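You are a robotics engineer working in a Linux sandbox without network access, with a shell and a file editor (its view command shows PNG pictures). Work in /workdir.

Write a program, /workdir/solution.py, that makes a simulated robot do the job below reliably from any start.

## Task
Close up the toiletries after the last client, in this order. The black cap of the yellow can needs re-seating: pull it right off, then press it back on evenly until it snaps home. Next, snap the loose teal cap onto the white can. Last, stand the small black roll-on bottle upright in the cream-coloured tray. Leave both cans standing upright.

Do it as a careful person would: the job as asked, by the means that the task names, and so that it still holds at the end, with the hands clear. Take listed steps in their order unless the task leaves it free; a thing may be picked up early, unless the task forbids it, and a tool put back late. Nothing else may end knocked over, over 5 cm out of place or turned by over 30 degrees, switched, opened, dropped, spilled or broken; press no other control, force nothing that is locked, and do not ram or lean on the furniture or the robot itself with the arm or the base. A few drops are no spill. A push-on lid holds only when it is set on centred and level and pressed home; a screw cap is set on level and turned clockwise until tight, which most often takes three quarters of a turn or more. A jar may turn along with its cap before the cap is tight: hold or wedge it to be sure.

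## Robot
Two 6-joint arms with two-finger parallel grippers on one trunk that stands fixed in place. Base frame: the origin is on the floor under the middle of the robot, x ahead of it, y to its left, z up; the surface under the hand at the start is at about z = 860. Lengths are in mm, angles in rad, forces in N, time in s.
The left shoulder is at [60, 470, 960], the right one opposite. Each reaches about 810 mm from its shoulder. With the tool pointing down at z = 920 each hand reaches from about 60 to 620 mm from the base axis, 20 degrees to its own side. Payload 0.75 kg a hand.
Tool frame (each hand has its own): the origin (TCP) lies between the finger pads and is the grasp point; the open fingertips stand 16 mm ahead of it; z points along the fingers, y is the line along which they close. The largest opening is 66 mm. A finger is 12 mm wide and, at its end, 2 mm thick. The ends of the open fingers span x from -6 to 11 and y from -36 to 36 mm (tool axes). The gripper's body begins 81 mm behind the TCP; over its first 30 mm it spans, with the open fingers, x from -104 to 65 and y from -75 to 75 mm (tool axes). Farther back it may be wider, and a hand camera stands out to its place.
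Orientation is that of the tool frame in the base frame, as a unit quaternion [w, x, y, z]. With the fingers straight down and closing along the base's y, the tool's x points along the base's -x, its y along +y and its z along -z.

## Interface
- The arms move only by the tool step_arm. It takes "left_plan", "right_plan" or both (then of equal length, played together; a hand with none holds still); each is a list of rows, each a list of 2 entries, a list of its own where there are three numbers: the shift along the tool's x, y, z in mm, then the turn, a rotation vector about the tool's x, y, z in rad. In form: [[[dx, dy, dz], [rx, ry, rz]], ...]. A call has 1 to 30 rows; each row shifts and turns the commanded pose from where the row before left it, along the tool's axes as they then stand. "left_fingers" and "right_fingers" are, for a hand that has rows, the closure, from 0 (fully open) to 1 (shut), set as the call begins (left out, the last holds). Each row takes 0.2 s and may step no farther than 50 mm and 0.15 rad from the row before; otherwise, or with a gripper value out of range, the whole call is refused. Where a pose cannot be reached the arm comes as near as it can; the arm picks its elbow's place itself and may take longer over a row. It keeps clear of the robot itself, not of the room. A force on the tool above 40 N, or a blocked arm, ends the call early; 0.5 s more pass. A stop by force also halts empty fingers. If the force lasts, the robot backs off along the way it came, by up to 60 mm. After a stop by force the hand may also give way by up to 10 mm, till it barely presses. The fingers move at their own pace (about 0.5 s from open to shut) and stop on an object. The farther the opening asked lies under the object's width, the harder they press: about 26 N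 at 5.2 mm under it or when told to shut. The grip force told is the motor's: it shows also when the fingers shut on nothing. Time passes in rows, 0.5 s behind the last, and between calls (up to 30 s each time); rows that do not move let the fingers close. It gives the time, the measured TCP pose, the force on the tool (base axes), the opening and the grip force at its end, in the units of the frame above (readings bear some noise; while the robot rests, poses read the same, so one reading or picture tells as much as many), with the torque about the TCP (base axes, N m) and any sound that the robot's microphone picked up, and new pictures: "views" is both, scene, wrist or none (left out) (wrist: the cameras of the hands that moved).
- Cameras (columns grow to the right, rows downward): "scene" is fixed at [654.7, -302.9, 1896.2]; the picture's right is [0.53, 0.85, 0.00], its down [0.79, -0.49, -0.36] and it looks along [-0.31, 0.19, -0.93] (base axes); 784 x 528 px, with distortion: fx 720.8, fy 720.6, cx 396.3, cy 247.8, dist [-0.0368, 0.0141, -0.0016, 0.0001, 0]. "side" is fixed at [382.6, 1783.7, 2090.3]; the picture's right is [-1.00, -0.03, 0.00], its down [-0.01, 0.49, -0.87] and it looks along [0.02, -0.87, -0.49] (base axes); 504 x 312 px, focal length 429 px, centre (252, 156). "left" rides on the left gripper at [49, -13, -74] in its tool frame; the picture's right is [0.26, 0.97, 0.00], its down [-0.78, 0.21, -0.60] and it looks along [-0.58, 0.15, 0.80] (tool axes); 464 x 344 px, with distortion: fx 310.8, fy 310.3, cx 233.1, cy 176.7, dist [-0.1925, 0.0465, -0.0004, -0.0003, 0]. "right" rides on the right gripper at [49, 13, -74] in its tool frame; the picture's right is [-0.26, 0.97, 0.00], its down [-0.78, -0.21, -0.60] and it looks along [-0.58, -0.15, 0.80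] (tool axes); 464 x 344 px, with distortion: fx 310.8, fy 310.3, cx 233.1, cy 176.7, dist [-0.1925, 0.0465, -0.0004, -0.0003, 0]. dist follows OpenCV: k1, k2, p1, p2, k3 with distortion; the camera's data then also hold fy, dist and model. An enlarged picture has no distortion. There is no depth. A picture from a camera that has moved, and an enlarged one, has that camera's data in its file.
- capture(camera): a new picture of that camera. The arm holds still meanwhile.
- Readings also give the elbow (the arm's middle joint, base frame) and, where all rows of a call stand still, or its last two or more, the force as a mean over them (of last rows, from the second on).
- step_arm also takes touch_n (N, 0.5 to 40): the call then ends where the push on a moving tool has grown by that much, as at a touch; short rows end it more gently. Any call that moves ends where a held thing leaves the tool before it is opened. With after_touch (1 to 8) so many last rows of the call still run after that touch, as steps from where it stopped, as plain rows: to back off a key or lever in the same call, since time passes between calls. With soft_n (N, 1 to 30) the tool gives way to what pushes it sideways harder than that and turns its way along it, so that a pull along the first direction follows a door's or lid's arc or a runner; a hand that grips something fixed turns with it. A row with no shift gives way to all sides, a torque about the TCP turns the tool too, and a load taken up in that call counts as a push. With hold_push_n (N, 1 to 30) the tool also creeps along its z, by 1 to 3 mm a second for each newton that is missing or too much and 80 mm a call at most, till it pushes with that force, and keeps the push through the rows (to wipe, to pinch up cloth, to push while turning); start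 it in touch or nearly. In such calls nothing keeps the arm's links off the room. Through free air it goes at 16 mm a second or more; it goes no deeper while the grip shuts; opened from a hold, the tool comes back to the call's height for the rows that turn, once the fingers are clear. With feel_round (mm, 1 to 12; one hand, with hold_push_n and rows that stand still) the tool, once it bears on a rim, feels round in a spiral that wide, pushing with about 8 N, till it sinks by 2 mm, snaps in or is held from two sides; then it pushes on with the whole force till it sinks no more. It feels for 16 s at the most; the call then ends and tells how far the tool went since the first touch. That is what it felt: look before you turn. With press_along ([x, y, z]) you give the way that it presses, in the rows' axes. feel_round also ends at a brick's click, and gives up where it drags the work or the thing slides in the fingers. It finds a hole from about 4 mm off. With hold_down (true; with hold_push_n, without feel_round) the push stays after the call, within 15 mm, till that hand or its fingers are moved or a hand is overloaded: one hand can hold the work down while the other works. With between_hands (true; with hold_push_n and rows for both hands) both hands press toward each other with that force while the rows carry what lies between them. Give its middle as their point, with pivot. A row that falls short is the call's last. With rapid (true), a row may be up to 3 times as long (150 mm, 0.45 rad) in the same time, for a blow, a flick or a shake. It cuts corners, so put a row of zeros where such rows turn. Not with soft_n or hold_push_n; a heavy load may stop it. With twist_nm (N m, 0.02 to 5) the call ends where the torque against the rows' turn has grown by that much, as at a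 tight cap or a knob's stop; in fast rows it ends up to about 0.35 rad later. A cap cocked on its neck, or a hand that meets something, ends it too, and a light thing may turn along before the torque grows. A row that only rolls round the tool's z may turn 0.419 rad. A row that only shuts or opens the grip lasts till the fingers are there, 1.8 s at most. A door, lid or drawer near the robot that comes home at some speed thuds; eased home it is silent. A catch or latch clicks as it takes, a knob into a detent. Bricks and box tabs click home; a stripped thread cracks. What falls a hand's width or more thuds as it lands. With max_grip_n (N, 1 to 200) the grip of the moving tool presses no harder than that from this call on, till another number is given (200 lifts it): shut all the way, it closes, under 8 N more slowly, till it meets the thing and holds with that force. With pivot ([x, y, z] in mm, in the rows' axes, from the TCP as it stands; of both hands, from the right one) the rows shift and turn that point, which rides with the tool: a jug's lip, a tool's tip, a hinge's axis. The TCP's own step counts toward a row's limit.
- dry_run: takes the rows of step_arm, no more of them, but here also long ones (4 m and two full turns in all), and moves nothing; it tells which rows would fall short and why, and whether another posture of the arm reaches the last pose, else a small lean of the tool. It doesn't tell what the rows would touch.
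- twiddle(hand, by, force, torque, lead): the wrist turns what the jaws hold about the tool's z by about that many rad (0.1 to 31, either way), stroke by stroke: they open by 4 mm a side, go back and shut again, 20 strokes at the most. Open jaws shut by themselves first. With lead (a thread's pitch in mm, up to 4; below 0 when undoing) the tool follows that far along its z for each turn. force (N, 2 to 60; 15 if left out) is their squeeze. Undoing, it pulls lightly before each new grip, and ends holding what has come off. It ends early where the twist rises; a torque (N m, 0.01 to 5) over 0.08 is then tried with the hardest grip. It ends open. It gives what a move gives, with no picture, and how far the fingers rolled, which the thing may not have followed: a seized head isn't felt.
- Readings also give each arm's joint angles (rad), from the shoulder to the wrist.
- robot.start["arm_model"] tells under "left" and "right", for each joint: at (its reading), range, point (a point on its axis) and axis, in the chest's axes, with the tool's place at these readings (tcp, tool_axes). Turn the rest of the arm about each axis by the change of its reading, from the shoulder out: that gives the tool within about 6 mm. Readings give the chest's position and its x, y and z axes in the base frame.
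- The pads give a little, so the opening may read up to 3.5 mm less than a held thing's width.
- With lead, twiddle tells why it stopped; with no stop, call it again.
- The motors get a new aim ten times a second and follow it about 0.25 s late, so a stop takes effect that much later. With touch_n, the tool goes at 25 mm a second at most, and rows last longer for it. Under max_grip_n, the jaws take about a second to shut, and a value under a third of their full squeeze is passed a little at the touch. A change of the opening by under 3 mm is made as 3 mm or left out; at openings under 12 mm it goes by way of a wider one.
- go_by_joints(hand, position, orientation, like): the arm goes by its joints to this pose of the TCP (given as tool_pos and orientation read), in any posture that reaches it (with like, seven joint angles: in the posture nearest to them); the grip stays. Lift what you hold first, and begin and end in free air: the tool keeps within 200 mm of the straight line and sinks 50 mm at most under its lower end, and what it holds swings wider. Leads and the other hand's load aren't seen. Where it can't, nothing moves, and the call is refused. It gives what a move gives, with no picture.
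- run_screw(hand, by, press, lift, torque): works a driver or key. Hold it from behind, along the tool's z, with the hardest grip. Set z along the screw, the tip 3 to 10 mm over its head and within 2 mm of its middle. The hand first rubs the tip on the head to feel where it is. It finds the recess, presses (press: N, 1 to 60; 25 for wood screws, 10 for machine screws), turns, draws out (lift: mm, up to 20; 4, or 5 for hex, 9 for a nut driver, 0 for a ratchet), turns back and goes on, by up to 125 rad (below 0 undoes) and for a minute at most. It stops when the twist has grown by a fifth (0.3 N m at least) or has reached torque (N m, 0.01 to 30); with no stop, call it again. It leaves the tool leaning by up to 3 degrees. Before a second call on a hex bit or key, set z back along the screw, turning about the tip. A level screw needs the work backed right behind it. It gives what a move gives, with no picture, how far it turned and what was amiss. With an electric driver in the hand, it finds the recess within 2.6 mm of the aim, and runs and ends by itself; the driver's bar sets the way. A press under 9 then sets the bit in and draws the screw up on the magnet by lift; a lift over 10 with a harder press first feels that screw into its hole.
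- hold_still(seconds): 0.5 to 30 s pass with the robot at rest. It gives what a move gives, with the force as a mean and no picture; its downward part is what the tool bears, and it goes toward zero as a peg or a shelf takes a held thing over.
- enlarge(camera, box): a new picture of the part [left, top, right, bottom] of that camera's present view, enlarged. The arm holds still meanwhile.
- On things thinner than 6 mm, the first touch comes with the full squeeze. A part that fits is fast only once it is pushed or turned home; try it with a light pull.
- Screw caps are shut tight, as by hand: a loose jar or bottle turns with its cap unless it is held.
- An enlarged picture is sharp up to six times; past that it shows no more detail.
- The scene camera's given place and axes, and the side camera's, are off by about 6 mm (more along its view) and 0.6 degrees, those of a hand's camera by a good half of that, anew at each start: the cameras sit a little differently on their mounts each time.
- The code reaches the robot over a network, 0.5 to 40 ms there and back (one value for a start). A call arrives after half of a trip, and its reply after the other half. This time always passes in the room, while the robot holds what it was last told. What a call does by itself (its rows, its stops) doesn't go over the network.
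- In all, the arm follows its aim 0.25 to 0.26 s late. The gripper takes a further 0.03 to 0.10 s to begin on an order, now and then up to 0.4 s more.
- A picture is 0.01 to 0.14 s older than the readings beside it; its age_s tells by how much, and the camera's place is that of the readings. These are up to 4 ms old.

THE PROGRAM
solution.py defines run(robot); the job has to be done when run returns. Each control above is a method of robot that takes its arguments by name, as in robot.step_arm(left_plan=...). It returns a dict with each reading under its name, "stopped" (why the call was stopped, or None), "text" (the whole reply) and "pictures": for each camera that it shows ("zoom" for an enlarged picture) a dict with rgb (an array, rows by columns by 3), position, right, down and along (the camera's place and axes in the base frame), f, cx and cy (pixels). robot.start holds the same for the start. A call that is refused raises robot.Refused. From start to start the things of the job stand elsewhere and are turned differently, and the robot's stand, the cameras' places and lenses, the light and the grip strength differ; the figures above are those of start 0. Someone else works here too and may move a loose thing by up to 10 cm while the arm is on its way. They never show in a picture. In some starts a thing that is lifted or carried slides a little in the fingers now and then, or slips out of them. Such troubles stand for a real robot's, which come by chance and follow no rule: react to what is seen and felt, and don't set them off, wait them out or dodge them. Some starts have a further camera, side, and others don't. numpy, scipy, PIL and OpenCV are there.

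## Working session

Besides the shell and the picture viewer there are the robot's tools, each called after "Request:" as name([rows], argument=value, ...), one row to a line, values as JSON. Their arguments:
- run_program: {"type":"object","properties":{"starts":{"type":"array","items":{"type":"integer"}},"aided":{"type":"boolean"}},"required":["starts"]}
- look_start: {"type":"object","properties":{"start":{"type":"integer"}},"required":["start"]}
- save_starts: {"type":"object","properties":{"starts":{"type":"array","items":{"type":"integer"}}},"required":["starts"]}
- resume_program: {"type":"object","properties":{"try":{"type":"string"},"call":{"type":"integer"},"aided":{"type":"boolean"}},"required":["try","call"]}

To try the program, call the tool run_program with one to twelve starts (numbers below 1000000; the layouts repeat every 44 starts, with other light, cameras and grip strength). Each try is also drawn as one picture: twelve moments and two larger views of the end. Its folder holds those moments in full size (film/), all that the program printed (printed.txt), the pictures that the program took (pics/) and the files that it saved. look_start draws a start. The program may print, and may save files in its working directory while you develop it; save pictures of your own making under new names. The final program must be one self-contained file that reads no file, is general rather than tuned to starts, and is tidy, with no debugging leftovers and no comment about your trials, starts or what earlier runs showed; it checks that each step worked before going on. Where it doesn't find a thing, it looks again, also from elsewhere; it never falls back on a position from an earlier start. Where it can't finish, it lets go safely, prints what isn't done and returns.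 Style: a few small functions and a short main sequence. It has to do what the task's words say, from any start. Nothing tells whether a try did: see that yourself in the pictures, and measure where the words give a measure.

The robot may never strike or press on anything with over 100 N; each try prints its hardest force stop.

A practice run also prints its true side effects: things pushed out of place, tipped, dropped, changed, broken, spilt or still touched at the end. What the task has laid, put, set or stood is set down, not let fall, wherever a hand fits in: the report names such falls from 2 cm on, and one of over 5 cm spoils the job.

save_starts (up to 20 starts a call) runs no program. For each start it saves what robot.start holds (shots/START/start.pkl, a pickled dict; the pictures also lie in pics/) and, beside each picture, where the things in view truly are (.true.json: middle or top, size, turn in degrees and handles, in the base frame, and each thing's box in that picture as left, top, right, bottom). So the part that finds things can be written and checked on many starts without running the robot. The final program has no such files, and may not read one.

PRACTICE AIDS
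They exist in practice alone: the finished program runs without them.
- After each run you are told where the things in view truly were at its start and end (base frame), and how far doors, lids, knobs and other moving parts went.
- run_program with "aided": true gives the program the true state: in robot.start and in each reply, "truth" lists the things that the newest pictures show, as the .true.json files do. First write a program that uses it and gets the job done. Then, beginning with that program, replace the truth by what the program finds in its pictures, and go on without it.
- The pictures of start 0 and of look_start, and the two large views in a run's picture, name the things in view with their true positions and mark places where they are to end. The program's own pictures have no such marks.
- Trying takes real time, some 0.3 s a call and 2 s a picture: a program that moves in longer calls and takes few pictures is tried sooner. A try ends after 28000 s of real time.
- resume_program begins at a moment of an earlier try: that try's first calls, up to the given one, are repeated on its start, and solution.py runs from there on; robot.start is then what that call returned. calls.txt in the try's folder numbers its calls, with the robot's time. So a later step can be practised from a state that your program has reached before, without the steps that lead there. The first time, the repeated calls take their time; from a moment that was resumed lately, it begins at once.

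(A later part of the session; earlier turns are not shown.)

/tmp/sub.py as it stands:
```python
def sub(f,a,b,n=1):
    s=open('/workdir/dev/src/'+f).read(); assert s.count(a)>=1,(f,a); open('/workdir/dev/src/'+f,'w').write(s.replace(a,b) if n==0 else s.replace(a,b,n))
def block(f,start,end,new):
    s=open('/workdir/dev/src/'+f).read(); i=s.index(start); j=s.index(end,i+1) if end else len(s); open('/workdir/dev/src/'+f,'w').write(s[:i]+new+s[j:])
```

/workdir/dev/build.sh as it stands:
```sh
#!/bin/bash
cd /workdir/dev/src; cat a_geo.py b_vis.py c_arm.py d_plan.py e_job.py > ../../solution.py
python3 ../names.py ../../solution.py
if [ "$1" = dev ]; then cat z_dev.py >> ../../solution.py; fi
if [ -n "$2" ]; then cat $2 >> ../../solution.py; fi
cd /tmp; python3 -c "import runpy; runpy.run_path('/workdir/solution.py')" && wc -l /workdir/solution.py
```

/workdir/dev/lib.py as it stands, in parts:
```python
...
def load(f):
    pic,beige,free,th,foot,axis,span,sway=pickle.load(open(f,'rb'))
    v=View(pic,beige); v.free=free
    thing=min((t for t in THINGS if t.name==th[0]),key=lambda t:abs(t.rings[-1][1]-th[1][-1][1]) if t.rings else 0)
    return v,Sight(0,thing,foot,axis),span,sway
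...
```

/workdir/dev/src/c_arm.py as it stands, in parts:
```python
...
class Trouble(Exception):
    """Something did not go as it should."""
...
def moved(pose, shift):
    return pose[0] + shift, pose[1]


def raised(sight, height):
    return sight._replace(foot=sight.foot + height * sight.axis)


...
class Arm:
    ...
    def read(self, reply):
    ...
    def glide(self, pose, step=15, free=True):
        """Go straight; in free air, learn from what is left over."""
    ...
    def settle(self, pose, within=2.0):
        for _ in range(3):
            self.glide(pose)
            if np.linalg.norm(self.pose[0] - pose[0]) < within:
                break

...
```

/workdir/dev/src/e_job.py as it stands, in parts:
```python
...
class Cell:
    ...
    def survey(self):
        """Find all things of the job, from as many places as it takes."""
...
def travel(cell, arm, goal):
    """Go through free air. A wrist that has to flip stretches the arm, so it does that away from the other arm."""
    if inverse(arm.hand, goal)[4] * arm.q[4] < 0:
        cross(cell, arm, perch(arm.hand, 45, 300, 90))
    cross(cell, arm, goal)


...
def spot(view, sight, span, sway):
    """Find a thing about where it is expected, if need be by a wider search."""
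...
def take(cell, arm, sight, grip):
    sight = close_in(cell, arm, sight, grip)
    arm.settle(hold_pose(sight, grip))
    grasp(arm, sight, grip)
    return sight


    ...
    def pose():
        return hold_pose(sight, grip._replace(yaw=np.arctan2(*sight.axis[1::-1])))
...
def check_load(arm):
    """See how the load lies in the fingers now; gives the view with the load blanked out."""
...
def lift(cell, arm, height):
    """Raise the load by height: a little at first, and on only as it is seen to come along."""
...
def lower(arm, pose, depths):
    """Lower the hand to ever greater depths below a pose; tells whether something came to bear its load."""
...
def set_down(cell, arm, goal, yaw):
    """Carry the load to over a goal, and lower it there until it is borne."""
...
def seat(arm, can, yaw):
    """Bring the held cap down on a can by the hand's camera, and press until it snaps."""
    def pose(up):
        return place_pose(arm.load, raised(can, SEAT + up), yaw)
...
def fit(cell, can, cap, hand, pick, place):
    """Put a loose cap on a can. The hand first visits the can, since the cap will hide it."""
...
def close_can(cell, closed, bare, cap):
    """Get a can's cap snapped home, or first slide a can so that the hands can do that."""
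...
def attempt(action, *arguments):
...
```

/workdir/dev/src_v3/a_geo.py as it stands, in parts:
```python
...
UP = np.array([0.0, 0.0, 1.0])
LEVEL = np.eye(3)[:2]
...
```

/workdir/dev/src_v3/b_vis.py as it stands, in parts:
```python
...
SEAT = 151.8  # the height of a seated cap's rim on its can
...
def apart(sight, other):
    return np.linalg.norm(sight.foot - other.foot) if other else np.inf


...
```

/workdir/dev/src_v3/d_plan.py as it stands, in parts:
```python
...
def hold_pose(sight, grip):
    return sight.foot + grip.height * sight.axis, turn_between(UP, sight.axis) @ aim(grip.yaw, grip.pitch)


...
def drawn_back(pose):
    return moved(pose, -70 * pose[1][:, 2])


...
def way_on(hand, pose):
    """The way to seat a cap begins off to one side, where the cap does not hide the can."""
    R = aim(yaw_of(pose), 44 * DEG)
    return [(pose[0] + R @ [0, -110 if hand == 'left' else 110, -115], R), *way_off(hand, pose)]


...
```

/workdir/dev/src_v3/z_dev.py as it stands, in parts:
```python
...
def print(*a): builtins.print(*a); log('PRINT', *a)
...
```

```bash
cd /workdir && cat dev/src/e_job.py
```

```text
# ---------------------------------------------------------------- the work cell

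class Cell:
    """The arms, and what is known about the things."""

    def __init__(self, robot):
        self.robot = robot
        self.arms = {hand: Arm(robot, hand) for hand in SHOULDER}
        self.seen, self.before = {}, {}  # the sights of the last two surveys, by name
        self.doubted = []  # sights that a close look has once disagreed with
        self.homes = {}  # where slid cans belong
        self.lifted, self.placed = {}, set()  # where things were lifted from, and which are in place again

    def views(self):
        """Views of the counter, as (view, fixed camera): the handiest first."""
        for camera in ('scene', 'side'):
            if camera in self.robot.start['pictures']:
                yield View(self.robot.capture(camera=camera)['pictures'][camera]), camera
        for arm in self.arms.values():
            for swing, (radius, pitch) in product((60, 30, 0), ((300, 90), (400, 65))):
                travel(self, arm, perch(arm.hand, swing, radius, pitch))
                yield arm.look(), None
            park(self, arm)

    def confirm(self, view, camera, sight):
        """Whether a sight holds up; a doubtful one is checked in an enlarged picture."""
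        if camera is None or not 0.2 < sight.score < 0.4:
            return sight.score > 0.3
        size = np.array(view.free.shape[::-1]) // 3
        corner = np.clip(view.project(surface(sight)).mean(0) - size / 2, 0, 2 * size).astype(int)
        zoom = self.robot.enlarge(camera=camera, box=np.r_[corner, corner + size].tolist())['pictures']['zoom']
        return slide(View(zoom, view.beige), sight, 10, LEVEL, 2).score > 0.3

    def search(self, view, thing):
        """Likely places for a thing; one that has been lifted may have fallen over."""
        sights = scan(view, thing)
        if thing in self.lifted and not (thing in self.placed and sights[0].score > 0.4):
            sights += scan(view, thing, lying=True)
        return sights

    def admit(self, view, camera, *things):
        """Add those of these things that a view shows; a place where the thing stood before goes first."""
        sights = [sight for thing in things if thing.name not in self.seen for sight in self.search(view, thing)]
        for sight in sorted(sights, key=lambda s: -s.score - 0.15 * (apart(s, self.before.get(s.thing.name)) < 30)):
            vacant = all(apart(sight, other) > 35 or TRAY in (sight.thing, other.thing) for other in self.seen.values())
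            if sight.thing.name not in self.seen and vacant and self.confirm(view, camera, sight):
                self.seen[sight.thing.name] = sight

    def shows(self, thing):
        return any(sight.thing is thing and not lies(sight) for sight in self.seen.values())

    def survey(self):
        """Find all things of the job, from as many places as it takes."""
        self.before, self.seen = self.seen, {}
        for view in self.views():
            self.admit(*view, TRAY, ROLL_ON, YELLOW_CAN, WHITE_CAN, WHITE_OPEN)
            self.admit(*view, YELLOW_OPEN)
            caps = [cap for _, bare, cap in (YELLOW_SET, WHITE_SET) if self.shows(bare)]
            self.admit(*view, *caps)
            if len(self.seen) == 4 + len(caps):
                break

    def need(self, thing):
        if thing.name not in self.seen or lies(self.seen[thing.name]):
            raise Trouble(f'the {thing.name} is not seen standing')
        return self.seen[thing.name]


def travel(cell, arm, goal):
    """Go through free air. A wrist that has to flip stretches the arm, so it does that away from the other arm."""
    if inverse(arm.hand, goal)[4] * arm.q[4] < 0:
        cross(cell, arm, perch(arm.hand, 45, 300, 90))
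    cross(cell, arm, goal)


def cross(cell, arm, goal):
    """Go up, over and down, only as high as need be; near the wall the elbow has little headroom."""
    def at_height(pose, z):
        pose = moved(pose, UP * (min(z, ceiling(pose[0])) - pose[0][2]))
        while spare_reach(arm.hand, pose) < 25:
            pose = moved(pose, -10 * heading(bearing(arm.hand, pose[0])))
        return pose

    def margins(z):
        for q in np.linspace(*(inverse(arm.hand, at_height(pose, z)) for pose in (arm.pose, goal)), 12):
            yield room(forward(arm.hand, q), obstacles, arm.load) - 12
    obstacles = obstacles_in(cell.seen, arm.load)
    z = choose([(lift / 20, max(arm.pose[0][2], goal[0][2]) + lift) for lift in range(0, 200, 30)], margins)[1]
    for pose in (at_height(arm.pose, z), at_height(goal, z)):
        if min(np.linalg.norm(pose[0] - end[0]) for end in (arm.pose, goal)) > 20:
            arm.jump(pose)
    arm.jump(goal)


def ceiling(point):
    return 1050 if point[1] < -380 else np.inf


def perch(hand, swing, radius, pitch):
    """A pose above all things, swung from straight ahead toward the other arm; angles in degrees."""
    yaw = -np.sign(SHOULDER[hand][1]) * swing * DEG
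    point = SHOULDER[hand] + radius * heading(yaw)
    return np.r_[point[:2], min(1150, ceiling(point))], aim(yaw, pitch * DEG)


def park(cell, arm):
    """Fold an arm in over the robot's base, out of the scene camera's way."""
    pose = perch(arm.hand, 90, 285, 90)
    if np.linalg.norm(arm.pose[0] - pose[0]) > 50:
        travel(cell, arm, pose)


def spot(view, sight, span, sway):
    """Find a thing about where it is expected, if need be by a wider search."""
    for search in ((span, sway), (span + 10, sway + 0.06)):
        seen = locate(view, sight, *search)
        if seen.score > SURE:
            return seen
    raise Trouble(f'the {sight.thing.name} is not where it was')


def close_in(cell, arm, sight, grip):
    """Bring the open hand up to a thing by its camera; gives the thing's place as this arm reckons it."""
    travel(cell, arm, way_in(arm.hand, hold_pose(sight, grip))[0])
    seen = spot(arm.look(), sight, 45, 0.06)
    if apart(raised(seen, grip.height), raised(sight, grip.height)) > 36 and all(apart(sight, old) > 10 for old in cell.doubted):
        cell.doubted.append(sight)
        raise Trouble(f'the {sight.thing.name} may have been moved')
    arm.engaged = True
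    for stop, span, sway in ((1, 12, 0.01), (2, 7, 0.003)):
        arm.glide(way_in(arm.hand, hold_pose(seen, grip))[stop])
        seen = spot(arm.look(), seen, span, sway)
    return seen


def grasp(arm, sight, grip):
    arm.fingers(1)
    if abs(arm.width - 2 * sight.thing.rings[0][0]) > 8:
        raise Trouble(f'the fingers missed the {sight.thing.name}')
    arm.load, arm.origin = to_tool(arm.pose, sight), (sight, grip.yaw)


def take(cell, arm, sight, grip):
    sight = close_in(cell, arm, sight, grip)
    arm.settle(hold_pose(sight, grip))
    grasp(arm, sight, grip)
    return sight


def take_lying(cell, arm, sight, grip):
    """Take a lying thing from above. In the tray the hand comes down aslant, so that a finger rolls it off the wall."""
    def pose():
        return hold_pose(sight, grip._replace(yaw=np.arctan2(*sight.axis[1::-1])))
    side, tray = unit(np.cross(UP, sight.axis)), cell.need(TRAY)
    middle = raised(sight, grip.height)
    roll = side * np.clip(0.55 * (tray.foot - middle.foot) @ side, -32, 32) * inside(middle, tray)
    travel(cell, arm, way_down(arm.hand, pose())[0])
    sight, arm.engaged = spot(arm.look(), sight, 45, 0.12), True
    arm.glide(way_down(arm.hand, pose())[1])
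    sight = spot(arm.look(), sight, 12, 0.02)
    arm.settle(moved(pose(), 45 * UP + 0.45 * roll))
    arm.glide(moved(pose(), 4 * UP + 0.95 * roll), step=5, free=False)
    grasp(arm, sight._replace(foot=sight.foot + roll), grip)
    return sight


def check_load(arm):
    """See how the load lies in the fingers now; gives the view with the load blanked out."""
    view, (p, R) = arm.look(), arm.pose
    seen = locate(view, to_base(arm.pose, arm.load), 4, 0.02)
    for swing in (0, 10, -10, 20, -20, 30, -30):
        if seen.score < 0.5:
            seen = ranked([seen, locate(view, to_base((p, R @ turn([0, swing * DEG, 0])), arm.load), 24, 0.06)])[0]
    if seen.score > SURE:
        arm.load = to_tool(arm.pose, seen)
    view.hide(model(*to_base(arm.pose, arm.load)[1:], view.eye)[0])
    return view


def lift(cell, arm, height):
    """Raise the load by height: a little at first, and on only as it is seen to come along."""
    z = to_base(arm.pose, arm.load).foot[2]
    cell.lifted.setdefault(arm.load.thing, arm.origin[0])
    cell.placed.discard(arm.load.thing)
    arm.aloft = True
    for _ in range(4):
        arm.glide(moved(arm.pose, 18 * UP))
        check_load(arm)
        risen = to_base(arm.pose, arm.load).foot[2] - z
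        if risen > 12:
            break
    if height - risen > 8:
        arm.glide(moved(arm.pose, (height - risen) * UP))


def lower(arm, pose, depths):
    """Lower the hand to ever greater depths below a pose; tells whether something came to bear its load."""
    for depth in depths:
        if arm.width > 10:
            arm.glide(moved(pose, -depth * UP), step=8, free=False)
            if arm.pose[0][2] > pose[0][2] - depth + (4.5 if depth > 0 else 7):
                return True
    return False


def set_down(cell, arm, goal, yaw):
    """Carry the load to over a goal, and lower it there until it is borne."""
    travel(cell, arm, moved(place_pose(arm.load, goal, yaw), 70 * UP))
    check_load(arm)
    pose = place_pose(arm.load, goal, yaw)
    if lower(arm, pose, (-28, -8)):
        arm.glide(moved(pose, 70 * UP))
        raise Trouble(f'something is in the way of the {goal.thing.name}')
    lower(arm, pose, range(6, 37, 6))
    arm.aloft = False


def relax(arm):
    play({arm: [arm.straining(arm.q, 0 * UP)]})


def release(arm):
    relax(arm)
    arm.load = None
    arm.fingers(0)
    arm.engaged = False
    arm.glide(drawn_back(arm.pose))


def pull_off(arm, holder):
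    """Pull ever harder, while the holder bears down as hard, and lift the cap well clear."""
    start, q, held = arm.pose, arm.q, holder.q
    arm.heard.clear()
    for force in range(3, 37, 3):
        play({arm: [arm.straining(q, force * UP)] * 2, holder: [holder.straining(held, -(force + 3) * UP)] * 2})
        if 'pop' in arm.heard or arm.pose[0][2] > start[0][2] + 15:
            break
    else:
        raise Trouble('the cap does not come off')
    arm.aloft = True
    play({holder: [holder.straining(held, -4 * UP)]})
    arm.glide(moved(start, 60 * UP))


def press(arm, home):
    """Push the cap down ever harder; tells whether it snapped before it went astray."""
    arm.glide(home, step=5, free=False)
    q, start = inverse(arm.hand, home, arm.q), arm.pose[0]
    for force in range(3, 31, 3):
        if 'snap' in arm.heard or np.linalg.norm(arm.pose[0] - start) > 5 + force / 8:
            break
        try:
            play({arm: [arm.straining(q, -force * UP)] * 2})
        except Halted:
            q = arm.q
    relax(arm)
    return 'snap' in arm.heard


def glimpse(view, can):
    """A can's place, brought up to date if enough of it shows beside the cap."""
    if view.shows(view.project(model(*can[1:], view.eye)[0])).sum() < 20:
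        return can
    seen = locate(view, can, 6, 0.002)
    return seen if seen.score > SURE else can


def seat(arm, can, yaw):
    """Bring the held cap down on a can by the hand's camera, and press until it snaps."""
    def pose(up):
        return place_pose(arm.load, raised(can, SEAT + up), yaw)
    arm.heard.clear()
    for _ in range(3):
        check_load(arm)
        arm.glide(pose(40))
        for up in (14, 7):
            arm.settle(pose(up), 2.5)
            can = glimpse(check_load(arm), can)
        if press(arm, pose(0)):
            return
        arm.glide(moved(arm.pose, 35 * UP))
    raise Trouble('the cap does not snap home')


def clear(cell):
    """Put back what the hands hold, and get them out of the way."""
    for arm in sorted(cell.arms.values(), key=lambda arm: -arm.pose[0][2]):
        if arm.aloft and arm.load:
            set_down(cell, arm, *arm.origin)
        elif arm.aloft:  # what has slid may still hang in the fingers
            lower(arm, arm.pose, range(0, 110, 10))
        arm.aloft = False
        if arm.engaged:
            release(arm)
        park(cell, arm)


# ---------------------------------------------------------------- the job

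def feasible(plan):
    if plan[0] < -5:
        raise Trouble('there is no safe way to reach in')
    return plan[1]


def slide_can(cell, can, goal):
    """Slide a can over the worktop to a goal."""
    hand, first, last = feasible(plan_slide(cell.seen, can, goal))
    arm = cell.arms[hand]
    seen = take(cell, arm, can, first)
    cell.homes.setdefault(can.thing.name, can)
    end = place_pose(arm.load, seen._replace(foot=seen.foot + goal.foot - can.foot), last.yaw)
    arm.glide(moved(end, 3 * UP), step=8, free=False)
    arm.glide(moved(end, -4 * UP), free=False)
    cell.seen[can.thing.name] = can._replace(foot=goal.foot)


def reseat(cell, can, bare, cap, hand, hold, pull):
    """One hand holds the can while the other pulls its cap off and presses it on again."""
    holder, arm = cell.arms[hand], cell.arms[OTHER[hand]]
    take(cell, holder, can, hold)
    take(cell, arm, can, pull)
    check_load(arm)
    can = to_base(arm.pose, arm.load)
    arm.origin = raised(can, SEAT)._replace(thing=cap), pull.yaw
    arm.load = to_tool(arm.pose, arm.origin[0])
    cell.lifted.setdefault(cap, can)
    pull_off(arm, holder)
    seat(arm, can._replace(thing=bare), pull.yaw)


def fit(cell, can, cap, hand, pick, place):
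    """Put a loose cap on a can. The hand first visits the can, since the cap will hide it."""
    arm = cell.arms[hand]
    can = close_in(cell, arm, can, place._replace(height=SEAT + place.height))
    arm.glide(drawn_back(arm.pose))
    arm.engaged = False
    take(cell, arm, cap, pick)
    lift(cell, arm, 40)
    above = hold_pose(raised(can, SEAT), place)
    travel(cell, arm, way_on(hand, above)[0])
    if apart(raised(spot(check_load(arm), can, 20, 0.02), SEAT), raised(can, SEAT)) > 25:
        raise Trouble(f'the {can.thing.name} is not where it was')
    arm.glide(moved(above, 75 * UP))
    seat(arm, can, place.yaw)


def close_can(cell, closed, bare, cap):
    """Get a can's cap snapped home, or first slide a can so that the hands can do that."""
    can = cell.need(closed)
    loose = cell.need(cap) if can.thing is bare else None

    def plan(layout):
        if loose:
            return plan_transfer(layout, loose, raised(layout[closed.name], SEAT), CAP_STYLES, way_on)
        return plan_pull(layout, layout[closed.name])
    start, goal = plan_move(cell.seen, can, plan)
    if goal is not start:
        return slide_can(cell, start, goal)
    if loose:
        fit(cell, can, loose, *feasible(plan(cell.seen)))
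    else:
        reseat(cell, can, bare, cap, *feasible(plan(cell.seen)))
    cell.placed.add(cap)


def is_closed(cell, closed, bare, cap):
    return cap in cell.placed and cell.shows(closed)


def put_back(cell, closed):
    slide_can(cell, cell.need(closed), cell.homes[closed.name])


def is_back(cell, closed):
    return closed.name not in cell.homes or apart(cell.homes[closed.name], cell.seen.get(closed.name)) < 25


def stow(cell):
    """Stand the roll-on in the middle of the tray."""
    bottle, tray = cell.need(ROLL_ON), cell.need(TRAY)
    goal = Sight(1, ROLL_ON, tray.foot + 4 * UP, UP)
    hand, pick, place = feasible(plan_transfer(cell.seen, bottle, goal, BOTTLE_STYLES, way_up))
    arm = cell.arms[hand]
    seen = take(cell, arm, bottle, pick)
    lift(cell, arm, 70)
    set_down(cell, arm, seen._replace(foot=goal.foot + seen.foot - bottle.foot), place.yaw)
    cell.placed.add(ROLL_ON)


def inside(sight, tray):
    offset = sight.foot - tray.foot
    return abs(offset @ tray.axis) < 75 and abs(offset @ np.cross(UP, tray.axis)) < 90


def is_stowed(cell):
    return cell.shows(ROLL_ON) and cell.shows(TRAY) and inside(cell.need(ROLL_ON), cell.need(TRAY))


def stand_up(cell):
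    """Stand what has fallen over on its foot again."""
    fallen = next(filter(lies, cell.seen.values()))
    goal, hand, pick, place = feasible(plan_righting(cell.seen, fallen, cell.lifted[fallen.thing]))
    arm = cell.arms[hand]
    seen = take_lying(cell, arm, fallen, pick)
    lift(cell, arm, 70)
    set_down(cell, arm, goal._replace(foot=goal.foot + seen.foot - fallen.foot), place.yaw)


def all_stand(cell):
    return not any(map(lies, cell.seen.values()))


# Each step: its name, whether it is done, the work toward it, and what both apply to.
Step = namedtuple('Step', 'name done work things')
STEPS = (Step('standing up what fell over', all_stand, stand_up, ()),
         Step('re-seating the black cap', is_closed, close_can, YELLOW_SET),
         Step('putting the yellow can back', is_back, put_back, (YELLOW_CAN,)),
         Step('capping the white can', is_closed, close_can, WHITE_SET),
         Step('putting the white can back', is_back, put_back, (WHITE_CAN,)),
         Step('standing the roll-on in the tray', is_stowed, stow, ()))


def attempt(action, *arguments):
    try:
        action(*arguments)
    except Trouble as trouble:
        print(f'Setback: {trouble}')
        return False
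    return True


def take_stock(cell):
    clear(cell)
    cell.survey()
    clear(cell)


def run(robot):
    cell, tries, undone = Cell(robot), Counter(), STEPS
    while any(attempt(take_stock, cell) for _ in range(4)):
        undone = [step for step in STEPS if not step.done(cell, *step.things)]
        step = next((step for step in undone if tries[step] < 7), None)
        if step is None:
            break
        tries[step] += 1
        attempt(step.work, cell, *step.things)
    print('Not done: ' + ', '.join(step.name for step in undone) if undone else 'All done')
```

```bash
cd /workdir && cat dev/src/z_dev.py && cat dev/sub.py && cat dev/sum.py && cat dev/lg && cat dev/src/x6.py && ls runs | tail -20 && df -h /workdir | tail -1
```

```text
# ======== dev logging
import builtins, time, traceback, sys
np.set_printoptions(precision=1, suppress=True, linewidth=220)
_F = open('out.txt', 'w'); _N = [0, 0]; _TRUTH = {}; _REC = []
def log(*a): builtins.print(*a, file=_F); _F.flush()
def print(*a): builtins.print(*a); log('PRINT', *a)
_STD = ('clock', 'left_', 'right_', 'chest', 'left joints', 'right joints')
_NAMES = {'mousse can': 'Y', 'mousse cap': 'Bc', 'dry shampoo can': 'W', 'dry shampoo cap': 'Tc', 'roll on bottle': 'Ro', 'sorting tray': 'Tr'}
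def _truth(r):
    o = []
    for t in r.get('truth') or []:
        if t['name'] in _NAMES and 'centre' in t:
            s = f"{_NAMES[t['name']]}({t['centre'][0]:.0f},{t['centre'][1]:.0f},z{t['foot_top_z'][0]:.0f},t{t['tilt']})"
            if _TRUTH.get(t['name']) != s: o.append(s)
            _TRUTH[t['name']] = s
    if o: log('      TRUE', *o)
class _Robot:
    def __init__(s, r): s.r = r; s.start = r.start; s.Refused = r.Refused; _truth(r.start)
    def __getattr__(s, name):
        def call(**kw):
            fr = [f.name for f in traceback.extract_stack()[:-1] if f.name not in ('play', '<module>', 'run', 'call')]
            try: r = getattr(s.r, name)(**kw); _N[0] += 1
            except s.Refused as e: _N[0] += 1; log(f'{_N[0]:3d} REFUSED', name, e); raise
            _REC.append((_N[0], name, fr[-3:], kw, {k: v for k, v in r.items() if k != 'pictures'}))
            if name in ('capture', 'enlarge'):
                if 'heard' in r['text']: log('   (capture)', [l for l in r['text'].split('\n') if 'heard' in l])
                _truth(r); return r
            hs = [h for h in SHOULDER if h + '_plan' in kw or kw.get('hand') == h]
            x = [l[:200] for l in r['text'].split('\n') if not l.startswith(_STD + ('stops so far',))]
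            log(f"{_N[0]:3d} {'.'.join(fr[-2:])[-22:]:22s} t={r['clock']:.0f}", *[f"{h[0]} {np.array(r[h+'_tool_pos'])} q5={r[h+'_joint angles'][5]:.2f} F={np.array(r[h+'_force']).round()} w={r[h+'_gripper_width']}" for h in hs], *x)
            return r
        return call
_locate = locate
def locate(view, sight, span, sway):
    s = _locate(view, sight, span, sway)
    im = cv2.resize(view.picture['rgb'][:, :, ::-1], None, fx=1.5, fy=1.5)
    cv2.drawContours(im, cv2.findContours(cv2.resize(view.free, None, fx=1.5, fy=1.5), cv2.RETR_LIST, cv2.CHAIN_APPROX_NONE)[0], -1, (255, 128, 0), 1)
    for g, c in ((sight, (0, 0, 255)), (s, (0, 255, 0))):
        for p in view.project(model(g.thing, g.foot, g.axis, view.eye)[0])[::2 if g is sight else 1]: cv2.circle(im, (int(p[0] * 1.5), int(p[1] * 1.5)), 1, c, -1)
    cv2.putText(im, f'{_N[0]} {s.thing.name} {s.score:.2f}', (5, 505), 0, 0.8, (0, 255, 255), 2)
    cv2.imwrite(f'd{_N[1]:02d}.jpg', im)
    import pickle; pickle.dump((view.picture, view.beige, view.free, tuple(sight.thing), sight.foot, sight.axis, span, sway), open(f'v{_N[1]:02d}.pkl', 'wb'))
    log(f'      SEE d{_N[1]:02d} {s.thing.name} s={s.score:.2f} top={s.foot + s.axis * (s.thing.rings[-1][1] - 25)} d={s.foot - sight.foot + (s.axis - sight.axis) * (s.thing.rings[-1][1] - 25)} tilt={s.axis[:2] / DEG}'); _N[1] += 1
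    return s
_confirm = Cell.confirm
def _c(self, view, camera, sight):
    r = _confirm(self, view, camera, sight)
    if r and sight.score < 0.4 or camera == 'scene' and 0.2 < sight.score < 0.4: log(f'      CONFIRM {camera} {sight.thing.name} {sight.foot} {sight.score:.2f} {r}')
    return r
Cell.confirm = _c
_survey = Cell.survey
def _s(self, *a, **k):
    try: return _survey(self, *a, **k)
    finally: log('   SURVEY', *[f'{n}{"*" if len(s.thing.rings) == 5 and s.thing.rings[-1][1] > 190 else ""} {s.foot[:2].round()}{" LIES %.0f" % (np.arctan2(*s.axis[1::-1]) / DEG) if lies(s) else ""} {s.score:.2f} |' for n, s in self.seen.items()])
Cell.survey = _s
_glide = Arm.glide
def _g(self, pose, *a, **k):
    _glide(self, pose, *a, **k); _F.seek(_F.tell() - 1); log(f' e={self.pose[0] - pose[0]} r={np.linalg.norm(turn_vector(self.pose[1].T @ pose[1])) / DEG:.1f}')
Arm.glide = _g
_jump = Arm.jump
def _j(self, pose, *a, **k):
    _jump(self, pose, *a, **k); _F.seek(_F.tell() - 1); log(f' e={self.pose[0] - pose[0]}')
Arm.jump = _j
def _fmt(x):
    if isinstance(x, Grip): return f'h{x.height:.0f}/y{x.yaw / DEG:.0f}/p{x.pitch / DEG:.0f}'
    if isinstance(x, Arm): return x.hand
    if isinstance(x, Sight): return f'{x.foot.round()}{x.axis}'
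    if isinstance(x, tuple): return '(' + ' '.join(map(_fmt, x)) + ')'
    return f'{x:.1f}' if isinstance(x, float) else str(x)
def _logged(f):
    def g(*a, **k):
        r = f(*a, **k)
        if not any(x.name in ('plan_move', 'plan_righting') for x in traceback.extract_stack()): log('   PLAN', f.__name__, _fmt(r))
        return r
    return g
plan_transfer, plan_pull, plan_slide, plan_righting = map(_logged, (plan_transfer, plan_pull, plan_slide, plan_righting))
_run = run
def run(robot):
    t0 = time.process_time()
    try: _run(_Robot(robot))
    except Exception as e:
        log(traceback.format_exc()); builtins.print('CRASH', repr(e))
    import pickle; pickle.dump(_REC, open('rec.pkl', 'wb'))
    log('cpu', round(time.process_time() - t0))
def sub(f,a,b,n=1):
    s=open('/workdir/dev/src/'+f).read(); assert s.count(a)>=1,(f,a); open('/workdir/dev/src/'+f,'w').write(s.replace(a,b) if n==0 else s.replace(a,b,n))
def block(f,start,end,new):
    s=open('/workdir/dev/src/'+f).read(); i=s.index(start); j=s.index(end,i+1) if end else len(s); open('/workdir/dev/src/'+f,'w').write(s[:i]+new+s[j:])
import sys,glob,re
for f in sorted(glob.glob(f'/workdir/runs/{sys.argv[1]}_*/out.txt'),key=lambda f:int(re.search(r'start(\d+)',f)[1])):
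    L=open(f).read().split('\n'); s=int(re.search(r'start(\d+)',f)[1]); n=0; o=[]; k=0; fmax=0
    for l in L:
        m=re.match(r'\s*(\d+) ',l)
        if m:
            n=int(m[1])
            for F in re.findall(r'F=\[(.*?)\]',l): fmax=max(fmax,sum(float(x)**2 for x in F.split())**.5)
            if 'seat.press' in l: k+=1
            if 'heard: snap' in l: o.append(f'snap@{k}'); k=0
            elif 'press.relax' in l and k: o.append(f'NOSNAP@{n}'); k=0
            for w in ('thud','left the tool','stopped in','short by','REFUSED'):
                if w in l: o.append(f'{w}@{n}')
        if l.startswith('PRINT Set'): o.append(f'[{n}:{l[15:50]}]')
        if 'CONFIRM' in l and 'False' in l and 'unconf' not in o: o.append('unconf')
        m=re.search(r'SEE d(\d+) (\w+).* s=([\d.]+) .* d=\[(.*?)\]',l)
        if m and float(m[3])<0.44: o.append(f'low:d{m[1]}{m[2][0]}{m[3]}')
    print(s,f'L{s%44}',f'F{fmax:.0f}',*o)
#!/bin/bash
# lg run from to : log between call numbers, without joint noise
awk -v a=$2 -v b=$3 '{ if ($1 ~ /^[0-9]+$/) n=$1; if (n>=a && n<=b) print }' runs/$1/out.txt | sed 's/_[gj]\.//; s/  */ /g; s/\[ /[/g; s/ \]/]/g; s/\. / /g; s/\.\]/]/g' | cut -c1-230

# displace the belief about each thing once
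_todo = ['yellow can', 'white can', 'teal cap', 'visit', 'roll-on', 'tray']; _rng = []
def _off(cell, s):
    if not _rng: _rng.append(np.random.default_rng(int(sum(x.score for x in cell.seen.values()) * 1e6)))
    for _ in range(200):
        d = heading(_rng[0].uniform(0, 6.28)) * _rng[0].uniform(30, 100); g = s._replace(foot=s.foot + d)
        if -70 < d[0] < 35 and g.foot[0] > 280 and g.foot[1] > -600 and np.linalg.norm(obstacles_in(cell.seen, s) - g.foot - 45 * UP, axis=1).min() > (110 if s.thing is TRAY else 55):
            log('MOVED', s.thing.name, d); return g
    return s
_s2 = Cell.survey
def _s3(self):
    _s2(self)
    y = is_closed(self, *YELLOW_SET) and is_back(self, YELLOW_CAN); w = is_closed(self, *WHITE_SET) and is_back(self, WHITE_CAN)
    for n, ok in (('yellow can', not y), ('white can', y and not w), ('teal cap', y and not w), ('roll-on', w), ('tray', w)):
        if ok and not is_stowed(self) and n in _todo and n in self.seen:
            _todo.remove(n); self.seen[n] = _off(self, self.seen[n]); break
Cell.survey = _s3
_ci = close_in
def close_in(cell, arm, sight, grip):
    s = _ci(cell, arm, sight, grip)
    if 'visit' in _todo and 'teal cap' not in _todo and traceback.extract_stack()[-2].name == 'fit' and cell.__dict__.setdefault('n', []).append(1) is None and len(cell.n) > 1:
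        _todo.remove('visit'); return _off(cell, s)
    return s
029_start95
029_start96
029_start97
029_start98
030_start100
030_start101
030_start102
030_start103
030_start104
030_start105
030_start106
030_start99
031_start100
031_start107
031_start108
031_start109
031_start110
031_start111
031_start112
031_start113
/dev/vda        252G  6.0G   76G   8% /
```

```bash
cd /workdir && python3 - <<'E'
import re,glob
import numpy as np
# z error of each glide inside seat.settle, in order
first=[];last=[]
for f in glob.glob('runs/029_*/out.txt')+glob.glob('runs/028_*/out.txt'):
    L=open(f).read().split('\n'); grp=[]
    for i,l in enumerate(L):
        if 'settle' in l or 'seat' in l: pass
    import pickle
    try: R=pickle.load(open(f.replace('out.txt','rec.pkl'),'rb'))
    except: continue
    tag={r[0]:r[2] for r in R}
    for l in L:
        m=re.match(r'\s*(\d+) .* e=\[(.*?)\]',l)
        if m: grp.append((int(m[1]),tag.get(int(m[1])),[float(x) for x in m[2].split()]))
    print(f[5:17], [(n,t[0][:4],e[2]) for n,t,e in grp if t and t[0] in ('seat','settle')][:0])
    break
E
dev/lg 029_start91 30 75 | head -70
```

```text
029_start90/ []
 30 glide t=39 r [473.8 0.6 1052.9] q5=0.70 F=[4 1 6] w=55.0 e=[-0.6 1.3 -0.6] r=0.3
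 TRUE Bc(475,0,z1024,t0)
 SEE d08 black cap s=0.69 top=[473.5 -0.3 1052.4] d=[-0 -0 0] tilt=[0.2 -1.3]
 32 glide t=40 r [473.6 0.2 1046.4] q5=0.68 F=[2 3 6] w=55.0 e=[-0.9 0.7 -0.1] r=0.3
 TRUE Bc(475,-1,z1018,t0)
 SEE d09 black cap s=0.67 top=[473.3 -0.8 1045.9] d=[0 -0 0] tilt=[0.3 -1.2]
 34 glide t=41 r [474.5 1.2 1040.6] q5=0.64 F=[7 8 11] w=55.0 e=[0 1.6 1.1] r=0.6
 35 seat.press t=42 r [474.2 1.2 1040.3] q5=0.64 F=[9 10 14] w=55.0
 36 seat.press t=43 r [473 0.7 1040.3] q5=0.65 F=[-2 -1 10] w=55.0
 37 seat.press t=44 r [472.6 0.6 1040.2] q5=0.65 F=[4 5 16] w=55.0
 38 seat.press t=45 r [472 -0.3 1039.6] q5=0.65 F=[10 12 23] w=55.0 heard: snap
 39 press.relax t=46 r [472.5 -0.5 1039.8] q5=0.65 F=[-7 -8 -6] w=55.0
 40 release.relax t=47 r [472.5 -0.5 1039.8] q5=0.65 F=[-2 -1 -4] w=55.0
 41 release.fingers t=48 r [472.8 -1 1039.9] q5=0.65 F=[-2 -2 -2] w=65.9
 42 glide t=50 r [445.3 -45.6 1087.9] q5=0.71 F=[14 16 3] w=65.9 e=[0.6 -1 1] r=0.5
 43 jump t=51 r [446.1 -45.2 1145.7] q5=0.91 F=[-15 -14 -11] w=65.9 e=[0.8 0.4 -4.3]
 44 jump t=53 r [60.7 -182.4 1147.8] q5=1.85 F=[1 15 8] w=65.9 e=[0.7 2.6 -2.2]
 45 release.relax t=54 l [481.1 4.6 959.1] q5=-0.50 F=[-5 3 -4] w=47.4
 46 release.fingers t=56 l [481.2 4.7 959] q5=-0.50 F=[1 -1 -1] w=65.9
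 47 glide t=57 l [429.2 47.6 978.4] q5=-0.61 F=[10 -11 -5] w=65.9 e=[1 -0.3 4.6] r=0.8
 48 jump t=59 l [428 47.8 1151.3] q5=-0.25 F=[-1 -1 -7] w=65.9 e=[-1.2 0.2 1.3]
 49 jump t=62 l [273.2 257 1148.6] q5=1.85 F=[-0 -0 -10] w=65.9 e=[1.1 -0.9 -1.4]
 50 jump t=64 l [61.3 184.3 1148.1] q5=1.85 F=[0 -13 8] w=65.9 e=[1.3 -0.7 -1.9]
 TRUE Y(474,0,z860,t0)
 CONFIRM scene white can [527.6 103.5 860] 0.40 True
 SURVEY tray [495 -218] 0.76 | yellow can* [474 -13] 0.60 | roll-on [484 -352] 0.57 | white can [528 103] 0.40 | teal cap [438 213] 0.72 |
 PLAN plan_transfer (27.2 (left h25/y-54/p42 h25/y-38/p42))
 53 jump t=71 l [457.1 158.3 1144.5] q5=0.81 F=[-1 1 4] w=65.9 e=[0.4 -0.7 -3.6]
 54 jump t=72 l [457.5 158.9 1065] q5=0.54 F=[0 -2 6] w=65.9 e=[0.8 -0.1 -1.8]
 TRUE Bc(474,0,z1011,t0)
 SEE d10 white can s=0.53 top=[526.6 117.5 1014.6] d=[-0.9 14.1 -0.4] tilt=[0.5 -0.6]
 56 glide t=74 l [491 145.4 1045.4] q5=0.53 F=[-13 8 -3] w=65.9 e=[-0.4 0.3 -3] r=0.3
 SEE d11 white can s=0.52 top=[527.7 118.2 1015.4] d=[1 0.7 0.7] tilt=[0.4 -0.5]
 58 glide t=76 l [520.1 127.2 1038.1] q5=0.55 F=[-14 9 -6] w=65.9 e=[1.7 1.8 -1.1] r=0.4
 SEE d12 white can s=0.48 top=[528.2 118.8 1015.7] d=[0.6 0.6 0.4] tilt=[0.4 -0.5]
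 60 glide t=77 l [479.8 159.6 1089.7] q5=0.64 F=[13 -11 4] w=65.9 e=[0.2 1 3.9] r=0.5
 61 jump t=79 l [385.8 286.8 1090.5] q5=0.85 F=[11 -6 4] w=65.9 e=[0.1 0.5 0.8]
 62 jump t=80 l [386.9 287.4 914.3] q5=0.49 F=[3 -0 6] w=65.9 e=[1.2 1.1 -0.7]
 SEE d13 teal cap s=0.66 top=[444.6 231.8 885.3] d=[6.2 18.5 2.8] tilt=[-1.6 0.7]
 64 glide t=83 l [418 269 898.7] q5=0.46 F=[-10 6 4] w=65.9 e=[-0.2 0.7 -1.1] r=0.6
 SEE d14 teal cap s=0.70 top=[445.5 232 885] d=[0.9 0.1 -0.3] tilt=[-1.5 0.5]
 66 glide t=84 l [437.7 242.2 888.5] q5=0.43 F=[-10 6 4] w=65.9 e=[-0.7 0.5 -1] r=0.3
 SEE d15 teal cap s=0.66 top=[443.9 233 885.1] d=[-1.6 1.1 0.1] tilt=[-1.5 0.5]
 68 glide t=85 l [444.3 232.9 886.8] q5=0.42 F=[-11 5 3] w=65.9 e=[0.4 -0.2 -0.8] r=0.5
 69 grasp.fingers t=87 l [446.2 232.2 887.3] q5=0.42 F=[-9 4 4] w=55.4
 70 glide t=88 l [446.5 232.4 906.3] q5=0.41 F=[-1 0 -8] w=55.4 e=[0.3 0.2 1] r=0.3
 TRUE Tc(442,231,z879,t1)
 SEE d16 teal cap s=0.73 top=[445.8 234.1 904] d=[1.6 0.9 -0.1] tilt=[-1.7 -0.1]
 72 glide t=89 l [446.4 231.6 927.5] q5=0.42 F=[-1 -2 -9] w=55.4 e=[-0.1 -0.8 0.1] r=0.4
 73 jump t=90 l [445.6 230.6 1117.8] q5=0.82 F=[-0 -1 -9] w=55.4 e=[-0.8 -1 0.4]
 74 jump t=92 l [396.4 81.2 1115.5] q5=0.78 F=[-7 13 -9] w=55.4 e=[1 -1.9 -1.9]
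 TRUE Tc(395,80,z1089,t2)
 SEE d17 teal cap s=0.70 top=[395 82.9 1113.2] d=[-0.2 0.2 -0.1] tilt=[1.8 -1.7]
 SEE d18 white can s=0.56 top=[524.6 115.1 1016.8] d=[-3.6 -3.7 1.1] tilt=[0.4 -0.6]
```

```bash
cd /workdir && grep -n "MOVED\|PRINT" runs/031_start107/out.txt | head -20; n=$(grep -n "MOVED white" runs/031_start107/out.txt | tail -1 | cut -d: -f1); sed -n "$((n+14)),$((n+60))p" runs/031_start107/out.txt | sed 's/  */ /g' | cut -c1-200
```

```text
6:MOVED yellow can [-41.8  68.1   0. ]
13:PRINT Setback: the yellow can is not where it was
74:MOVED white can [-33.5 -34.6   0. ]
79:PRINT Setback: the white can may have been moved
83:MOVED teal cap [-30.7 -28.6   0. ]
96:PRINT Setback: the teal cap may have been moved
108:MOVED white can [-15.3 -27.8   0. ]
184:PRINT Setback: the cap does not snap home
193:PRINT Setback: something is in the way of the teal cap
202:PRINT Setback: something is in the way of the teal cap
211:PRINT Setback: something is in the way of the teal cap
218:PRINT Setback: something is in the way of the teal cap
219:PRINT Not done: capping the white can, standing the roll-on in the tray
 98 _g.glide t=152 l [397.1 242.9 927.9] q5=0.43 F=[ 1. 1. -9.] w=54.3 e=[0.4 0.5 0.2] r=0.2
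 99 _j.jump t=154 l [ 396.2 241.5 1120.8] q5=0.84 F=[ 2. -2. -8.] w=54.3 e=[-0.9 -1.4 -0.6]
100 _j.jump t=156 l [ 337.7 34.6 1118.1] q5=0.86 F=[-5. 14. -9.] w=54.3 e=[-0.1 -0.5 -3.3]
 TRUE Tc(340,33,z1089,t5)
 SEE d26 teal cap s=0.75 top=[ 337.1 35.8 1115.5] d=[ 0.2 -0.1 -0.1] tilt=[ 2.1 -2.1]
 SEE d27 white can s=0.56 top=[ 477.3 80.1 1009.2] d=[ 5.1 18.5 -10.6] tilt=[1.2 2.2]
102 _g.glide t=159 l [ 473.5 62.5 1112.6] q5=0.74 F=[-12. 11. -6.] w=54.3 e=[ 0.9 -0.3 -3.9] r=0.3
 TRUE Tc(473,59,z1082,t1)
 SEE d28 teal cap s=0.75 top=[ 472.9 63.5 1109.8] d=[-0.1 -0. -0.1] tilt=[2. 2.4]
104 _g.glide t=161 l [ 474.3 64.5 1084. ] q5=0.61 F=[ 14. -15. 4.] w=54.3 e=[0.3 0.6 2.2] r=0.2
105 _g.glide t=162 l [ 475.6 60.9 1069.2] q5=0.50 F=[ 7. -6. 17.] w=54.1 e=[ 2.2 -1.6 13.4] r=2.5
106 _g.glide t=162 l [ 474.9 62.1 1067.2] q5=0.51 F=[ 5. -5. 16.] w=54.0 e=[ 1.5 -0.4 11.4] r=2.1
107 _g.glide t=163 l [ 473.7 62.1 1065.8] q5=0.52 F=[ 7. -6. 20.] w=54.0 e=[ 0.3 -0.4 10. ] r=1.7
 TRUE W(485,85,z860,t1) Tc(471,57,z1034,t7)
 SEE d29 teal cap s=0.41 top=[ 472. 64.9 1066.8] d=[-1.2 1.9 3.8] tilt=[-0.1 3.3]
 SEE d30 teal cap s=0.71 top=[ 472.6 63.3 1065.6] d=[-0.6 0.2 2.6] tilt=[ 2.8 -3.3]
109 _g.glide t=165 l [ 471.7 64.4 1051.9] q5=0.31 F=[ 9. -11. 16.] w=53.6 e=[-2.1 2.5 5.5] r=0.2
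110 _g.glide t=166 l [ 474.9 62.5 1052. ] q5=0.29 F=[-10. 7. 13.] w=53.6 e=[1.1 0.6 5.6] r=0.8
111 _g.glide t=166 l [ 475. 62.4 1051.8] q5=0.29 F=[ 6. -5. 22.] w=53.6 e=[1.2 0.5 5.4] r=1.0
 TRUE W(478,90,z859,t6) Tc(475,52,z1006,t39)
 SEE d31 teal cap s=0.36 top=[ 478.5 59.7 1055.6] d=[ 4.6 -3.9 4.1] tilt=[-0.2 3.2]
 SEE d32 teal cap s=0.40 top=[ 471.3 65.8 1059.8] d=[-2.6 2.3 8.4] tilt=[-6.1 3.4]
 SEE d33 teal cap s=0.38 top=[ 488.3 54.2 1050.3] d=[14.4 -9.4 -1.4] tilt=[ 1.9 -2.8]
 SEE d34 teal cap s=0.51 top=[ 464.6 70.2 1064. ] d=[-9.4 6.7 12.8] tilt=[-12.2 7.7]
 SEE d35 white can s=0.14 top=[ 473.6 61.6 1009.9] d=[ 1.4 0. -9.8] tilt=[1.1 3.2]
113 _g.glide t=170 l [ 479. 57.7 1049.6] q5=0.59 F=[-15. 11. 21.] w=53.6 e=[-0.7 1.9 25.4] r=3.2
114 seat.press t=171 l [472.6 61.1 983.2] q5=0.62 F=[-0. 2. 3.] w=53.4
115 press.relax t=172 l [468.6 64.3 967.8] q5=0.64 F=[ 1. -0. 4.] w=53.4
116 _g.glide t=173 l [463.4 69.2 974.1] q5=0.75 F=[-0. -0. -9.] w=53.4 e=[ -5.2 4.9 -28.7] r=4.4
 TRUE W(410,158,z857,t90) Tc(468,63,z923,t66)
 SEE d36 teal cap s=0.42 top=[460.7 72.5 988.3] d=[ 1.7 -1.5 -2.4] tilt=[11.8 -2.9]
 SEE d37 teal cap s=0.44 top=[456. 76.4 995.2] d=[-3. 2.3 4.5] tilt=[10. 2.4]
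 SEE d38 teal cap s=0.39 top=[468. 67.1 977. ] d=[ 6.5 -5.3 -14.5] tilt=[18.9 -7.8]
 SEE d39 teal cap s=0.61 top=[455.3 76.8 996.4] d=[-1.4 1.4 7.1] tilt=[3.8 1.4]
118 _g.glide t=178 l [ 482.1 56.5 1048.5] q5=0.99 F=[-17. 14. -8.] w=53.4 e=[ 0.1 0.6 -8.9] r=1.4
119 _g.glide t=179 l [ 481.3 54.8 1030.8] q5=0.90 F=[ 20. -15. 4.] w=53.4 e=[-0.2 0.4 -0.6] r=0.2
 TRUE Tc(486,48,z979,t63)
 SEE d40 teal cap s=0.51 top=[ 472.2 64.3 1053.1] d=[-0.5 0.4 0.7] tilt=[1.2 3.1]
 SEE d41 white can s=0.15 top=[ 472.7 66.4 1028. ] d=[0.5 4.8 8.2] tilt=[1.1 3.2]
121 _g.glide t=180 l [ 482.2 53.4 1023.4] q5=0.87 F=[ 3. -1. 6.] w=53.4 e=[ 0.4 -0.2 -0.3] r=0.3
 TRUE Tc(487,47,z971,t63)
 SEE d42 teal cap s=0.51 top=[ 472.9 62.9 1045.8] d=[-0.1 0.1 0.1] tilt=[0.8 3.1]
 SEE d43 white can s=0.17 top=[ 461.7 59. 1021.4] d=[-10.5 -2.6 1.7] tilt=[1.1 3.2]
123 _g.glide t=182 l [ 481.2 52.2 1016.2] q5=0.86 F=[ 2. -2. 6.] w=53.4 e=[-0.5 -0.9 -0.4] r=0.4
124 seat.press t=182 l [ 478.5 54.3 1005.4] q5=0.87 F=[-9. 5. -1.] w=53.4
125 press.relax t=183 l [ 478.4 54.3 1005.5] q5=0.87 F=[ 2. -3. -1.] w=53.4
126 _g.glide t=184 l [ 478.1 54.4 1040.7] q5=0.98 F=[ 1. -1. -8.] w=53.4 e=[-0.3 0.1 0.2] r=0.3
```

```bash
cd /workdir && cp -r dev/src dev/src_v4pre && python3 - <<'E'
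exec(open('dev/sub.py').read())
f='e_job.py'
sub(f,'''def close_in(cell, arm, sight, grip):''','''def doubt(cell, sight):
    """A close look disagrees with the survey. That may be the cameras' error, so it calls for one new survey only."""
    if all(apart(sight, old) > 10 for old in cell.doubted):
        cell.doubted.append(sight)
        raise Trouble(f'the {sight.thing.name} may have been moved')


def close_in(cell, arm, sight, grip):''')
sub(f,''' > 36 and all(apart(sight, old) > 10 for old in cell.doubted):
        cell.doubted.append(sight)
        raise Trouble(f'the {sight.thing.name} may have been moved')
''',''' > 36:
        doubt(cell, sight)
''')
sub(f,'''        for up in (14, 7):
            arm.settle(pose(up), 2.5)
''','''        for up in (14, 7):
            arm.settle(pose(up), 2.5)
            if arm.pose[0][2] > pose(up + 9)[0][2]:
                arm.glide(pose(60))
                raise Trouble('the cap has come down beside its seat')
''')
block(f,'def fit(','def close_can(','''def fit(cell, can, cap, hand, pick, place):
    """Put a loose cap on a can. The hand first visits the can, since the cap will hide it."""
    arm = cell.arms[hand]
    seen = close_in(cell, arm, can, place._replace(height=SEAT + place.height))
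    arm.glide(drawn_back(arm.pose))
    arm.engaged = False
    take(cell, arm, cap, pick)
    lift(cell, arm, 40)
    above = hold_pose(raised(seen, SEAT), place)
    travel(cell, arm, way_on(hand, above)[0])
    again = spot(check_load(arm), seen, 20, 0.02)
    if np.linalg.norm(LEVEL @ (raised(again, SEAT).foot - raised(seen, SEAT).foot)) > 15:
        doubt(cell, can)
    arm.glide(moved(above, 75 * UP))
    seat(arm, seen, place.yaw)


''')
sub(f,'''        if arm.aloft and arm.load:
            set_down(cell, arm, *arm.origin)
        elif arm.aloft:  # what has slid may still hang in the fingers
            lower(arm, arm.pose, range(0, 110, 10))
''','''        origin, arm.origin = arm.origin, None
        if arm.aloft and arm.load and origin:
            set_down(cell, arm, *origin)
        elif arm.aloft:  # what has slid may still hang in the fingers
            lower(arm, arm.pose, range(0, 300, 10))
''')
sub(f,'''def attempt(action, *arguments):
    try:
        action(*arguments)
    except Trouble as trouble:''','''def attempt(action, cell, *things):
    try:
        action(cell, *things)
    except (Trouble, cell.robot.Refused) as trouble:''')
E
dev/build.sh dev
```

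```text
undefined: [] unused: []
1330 /workdir/solution.py
```

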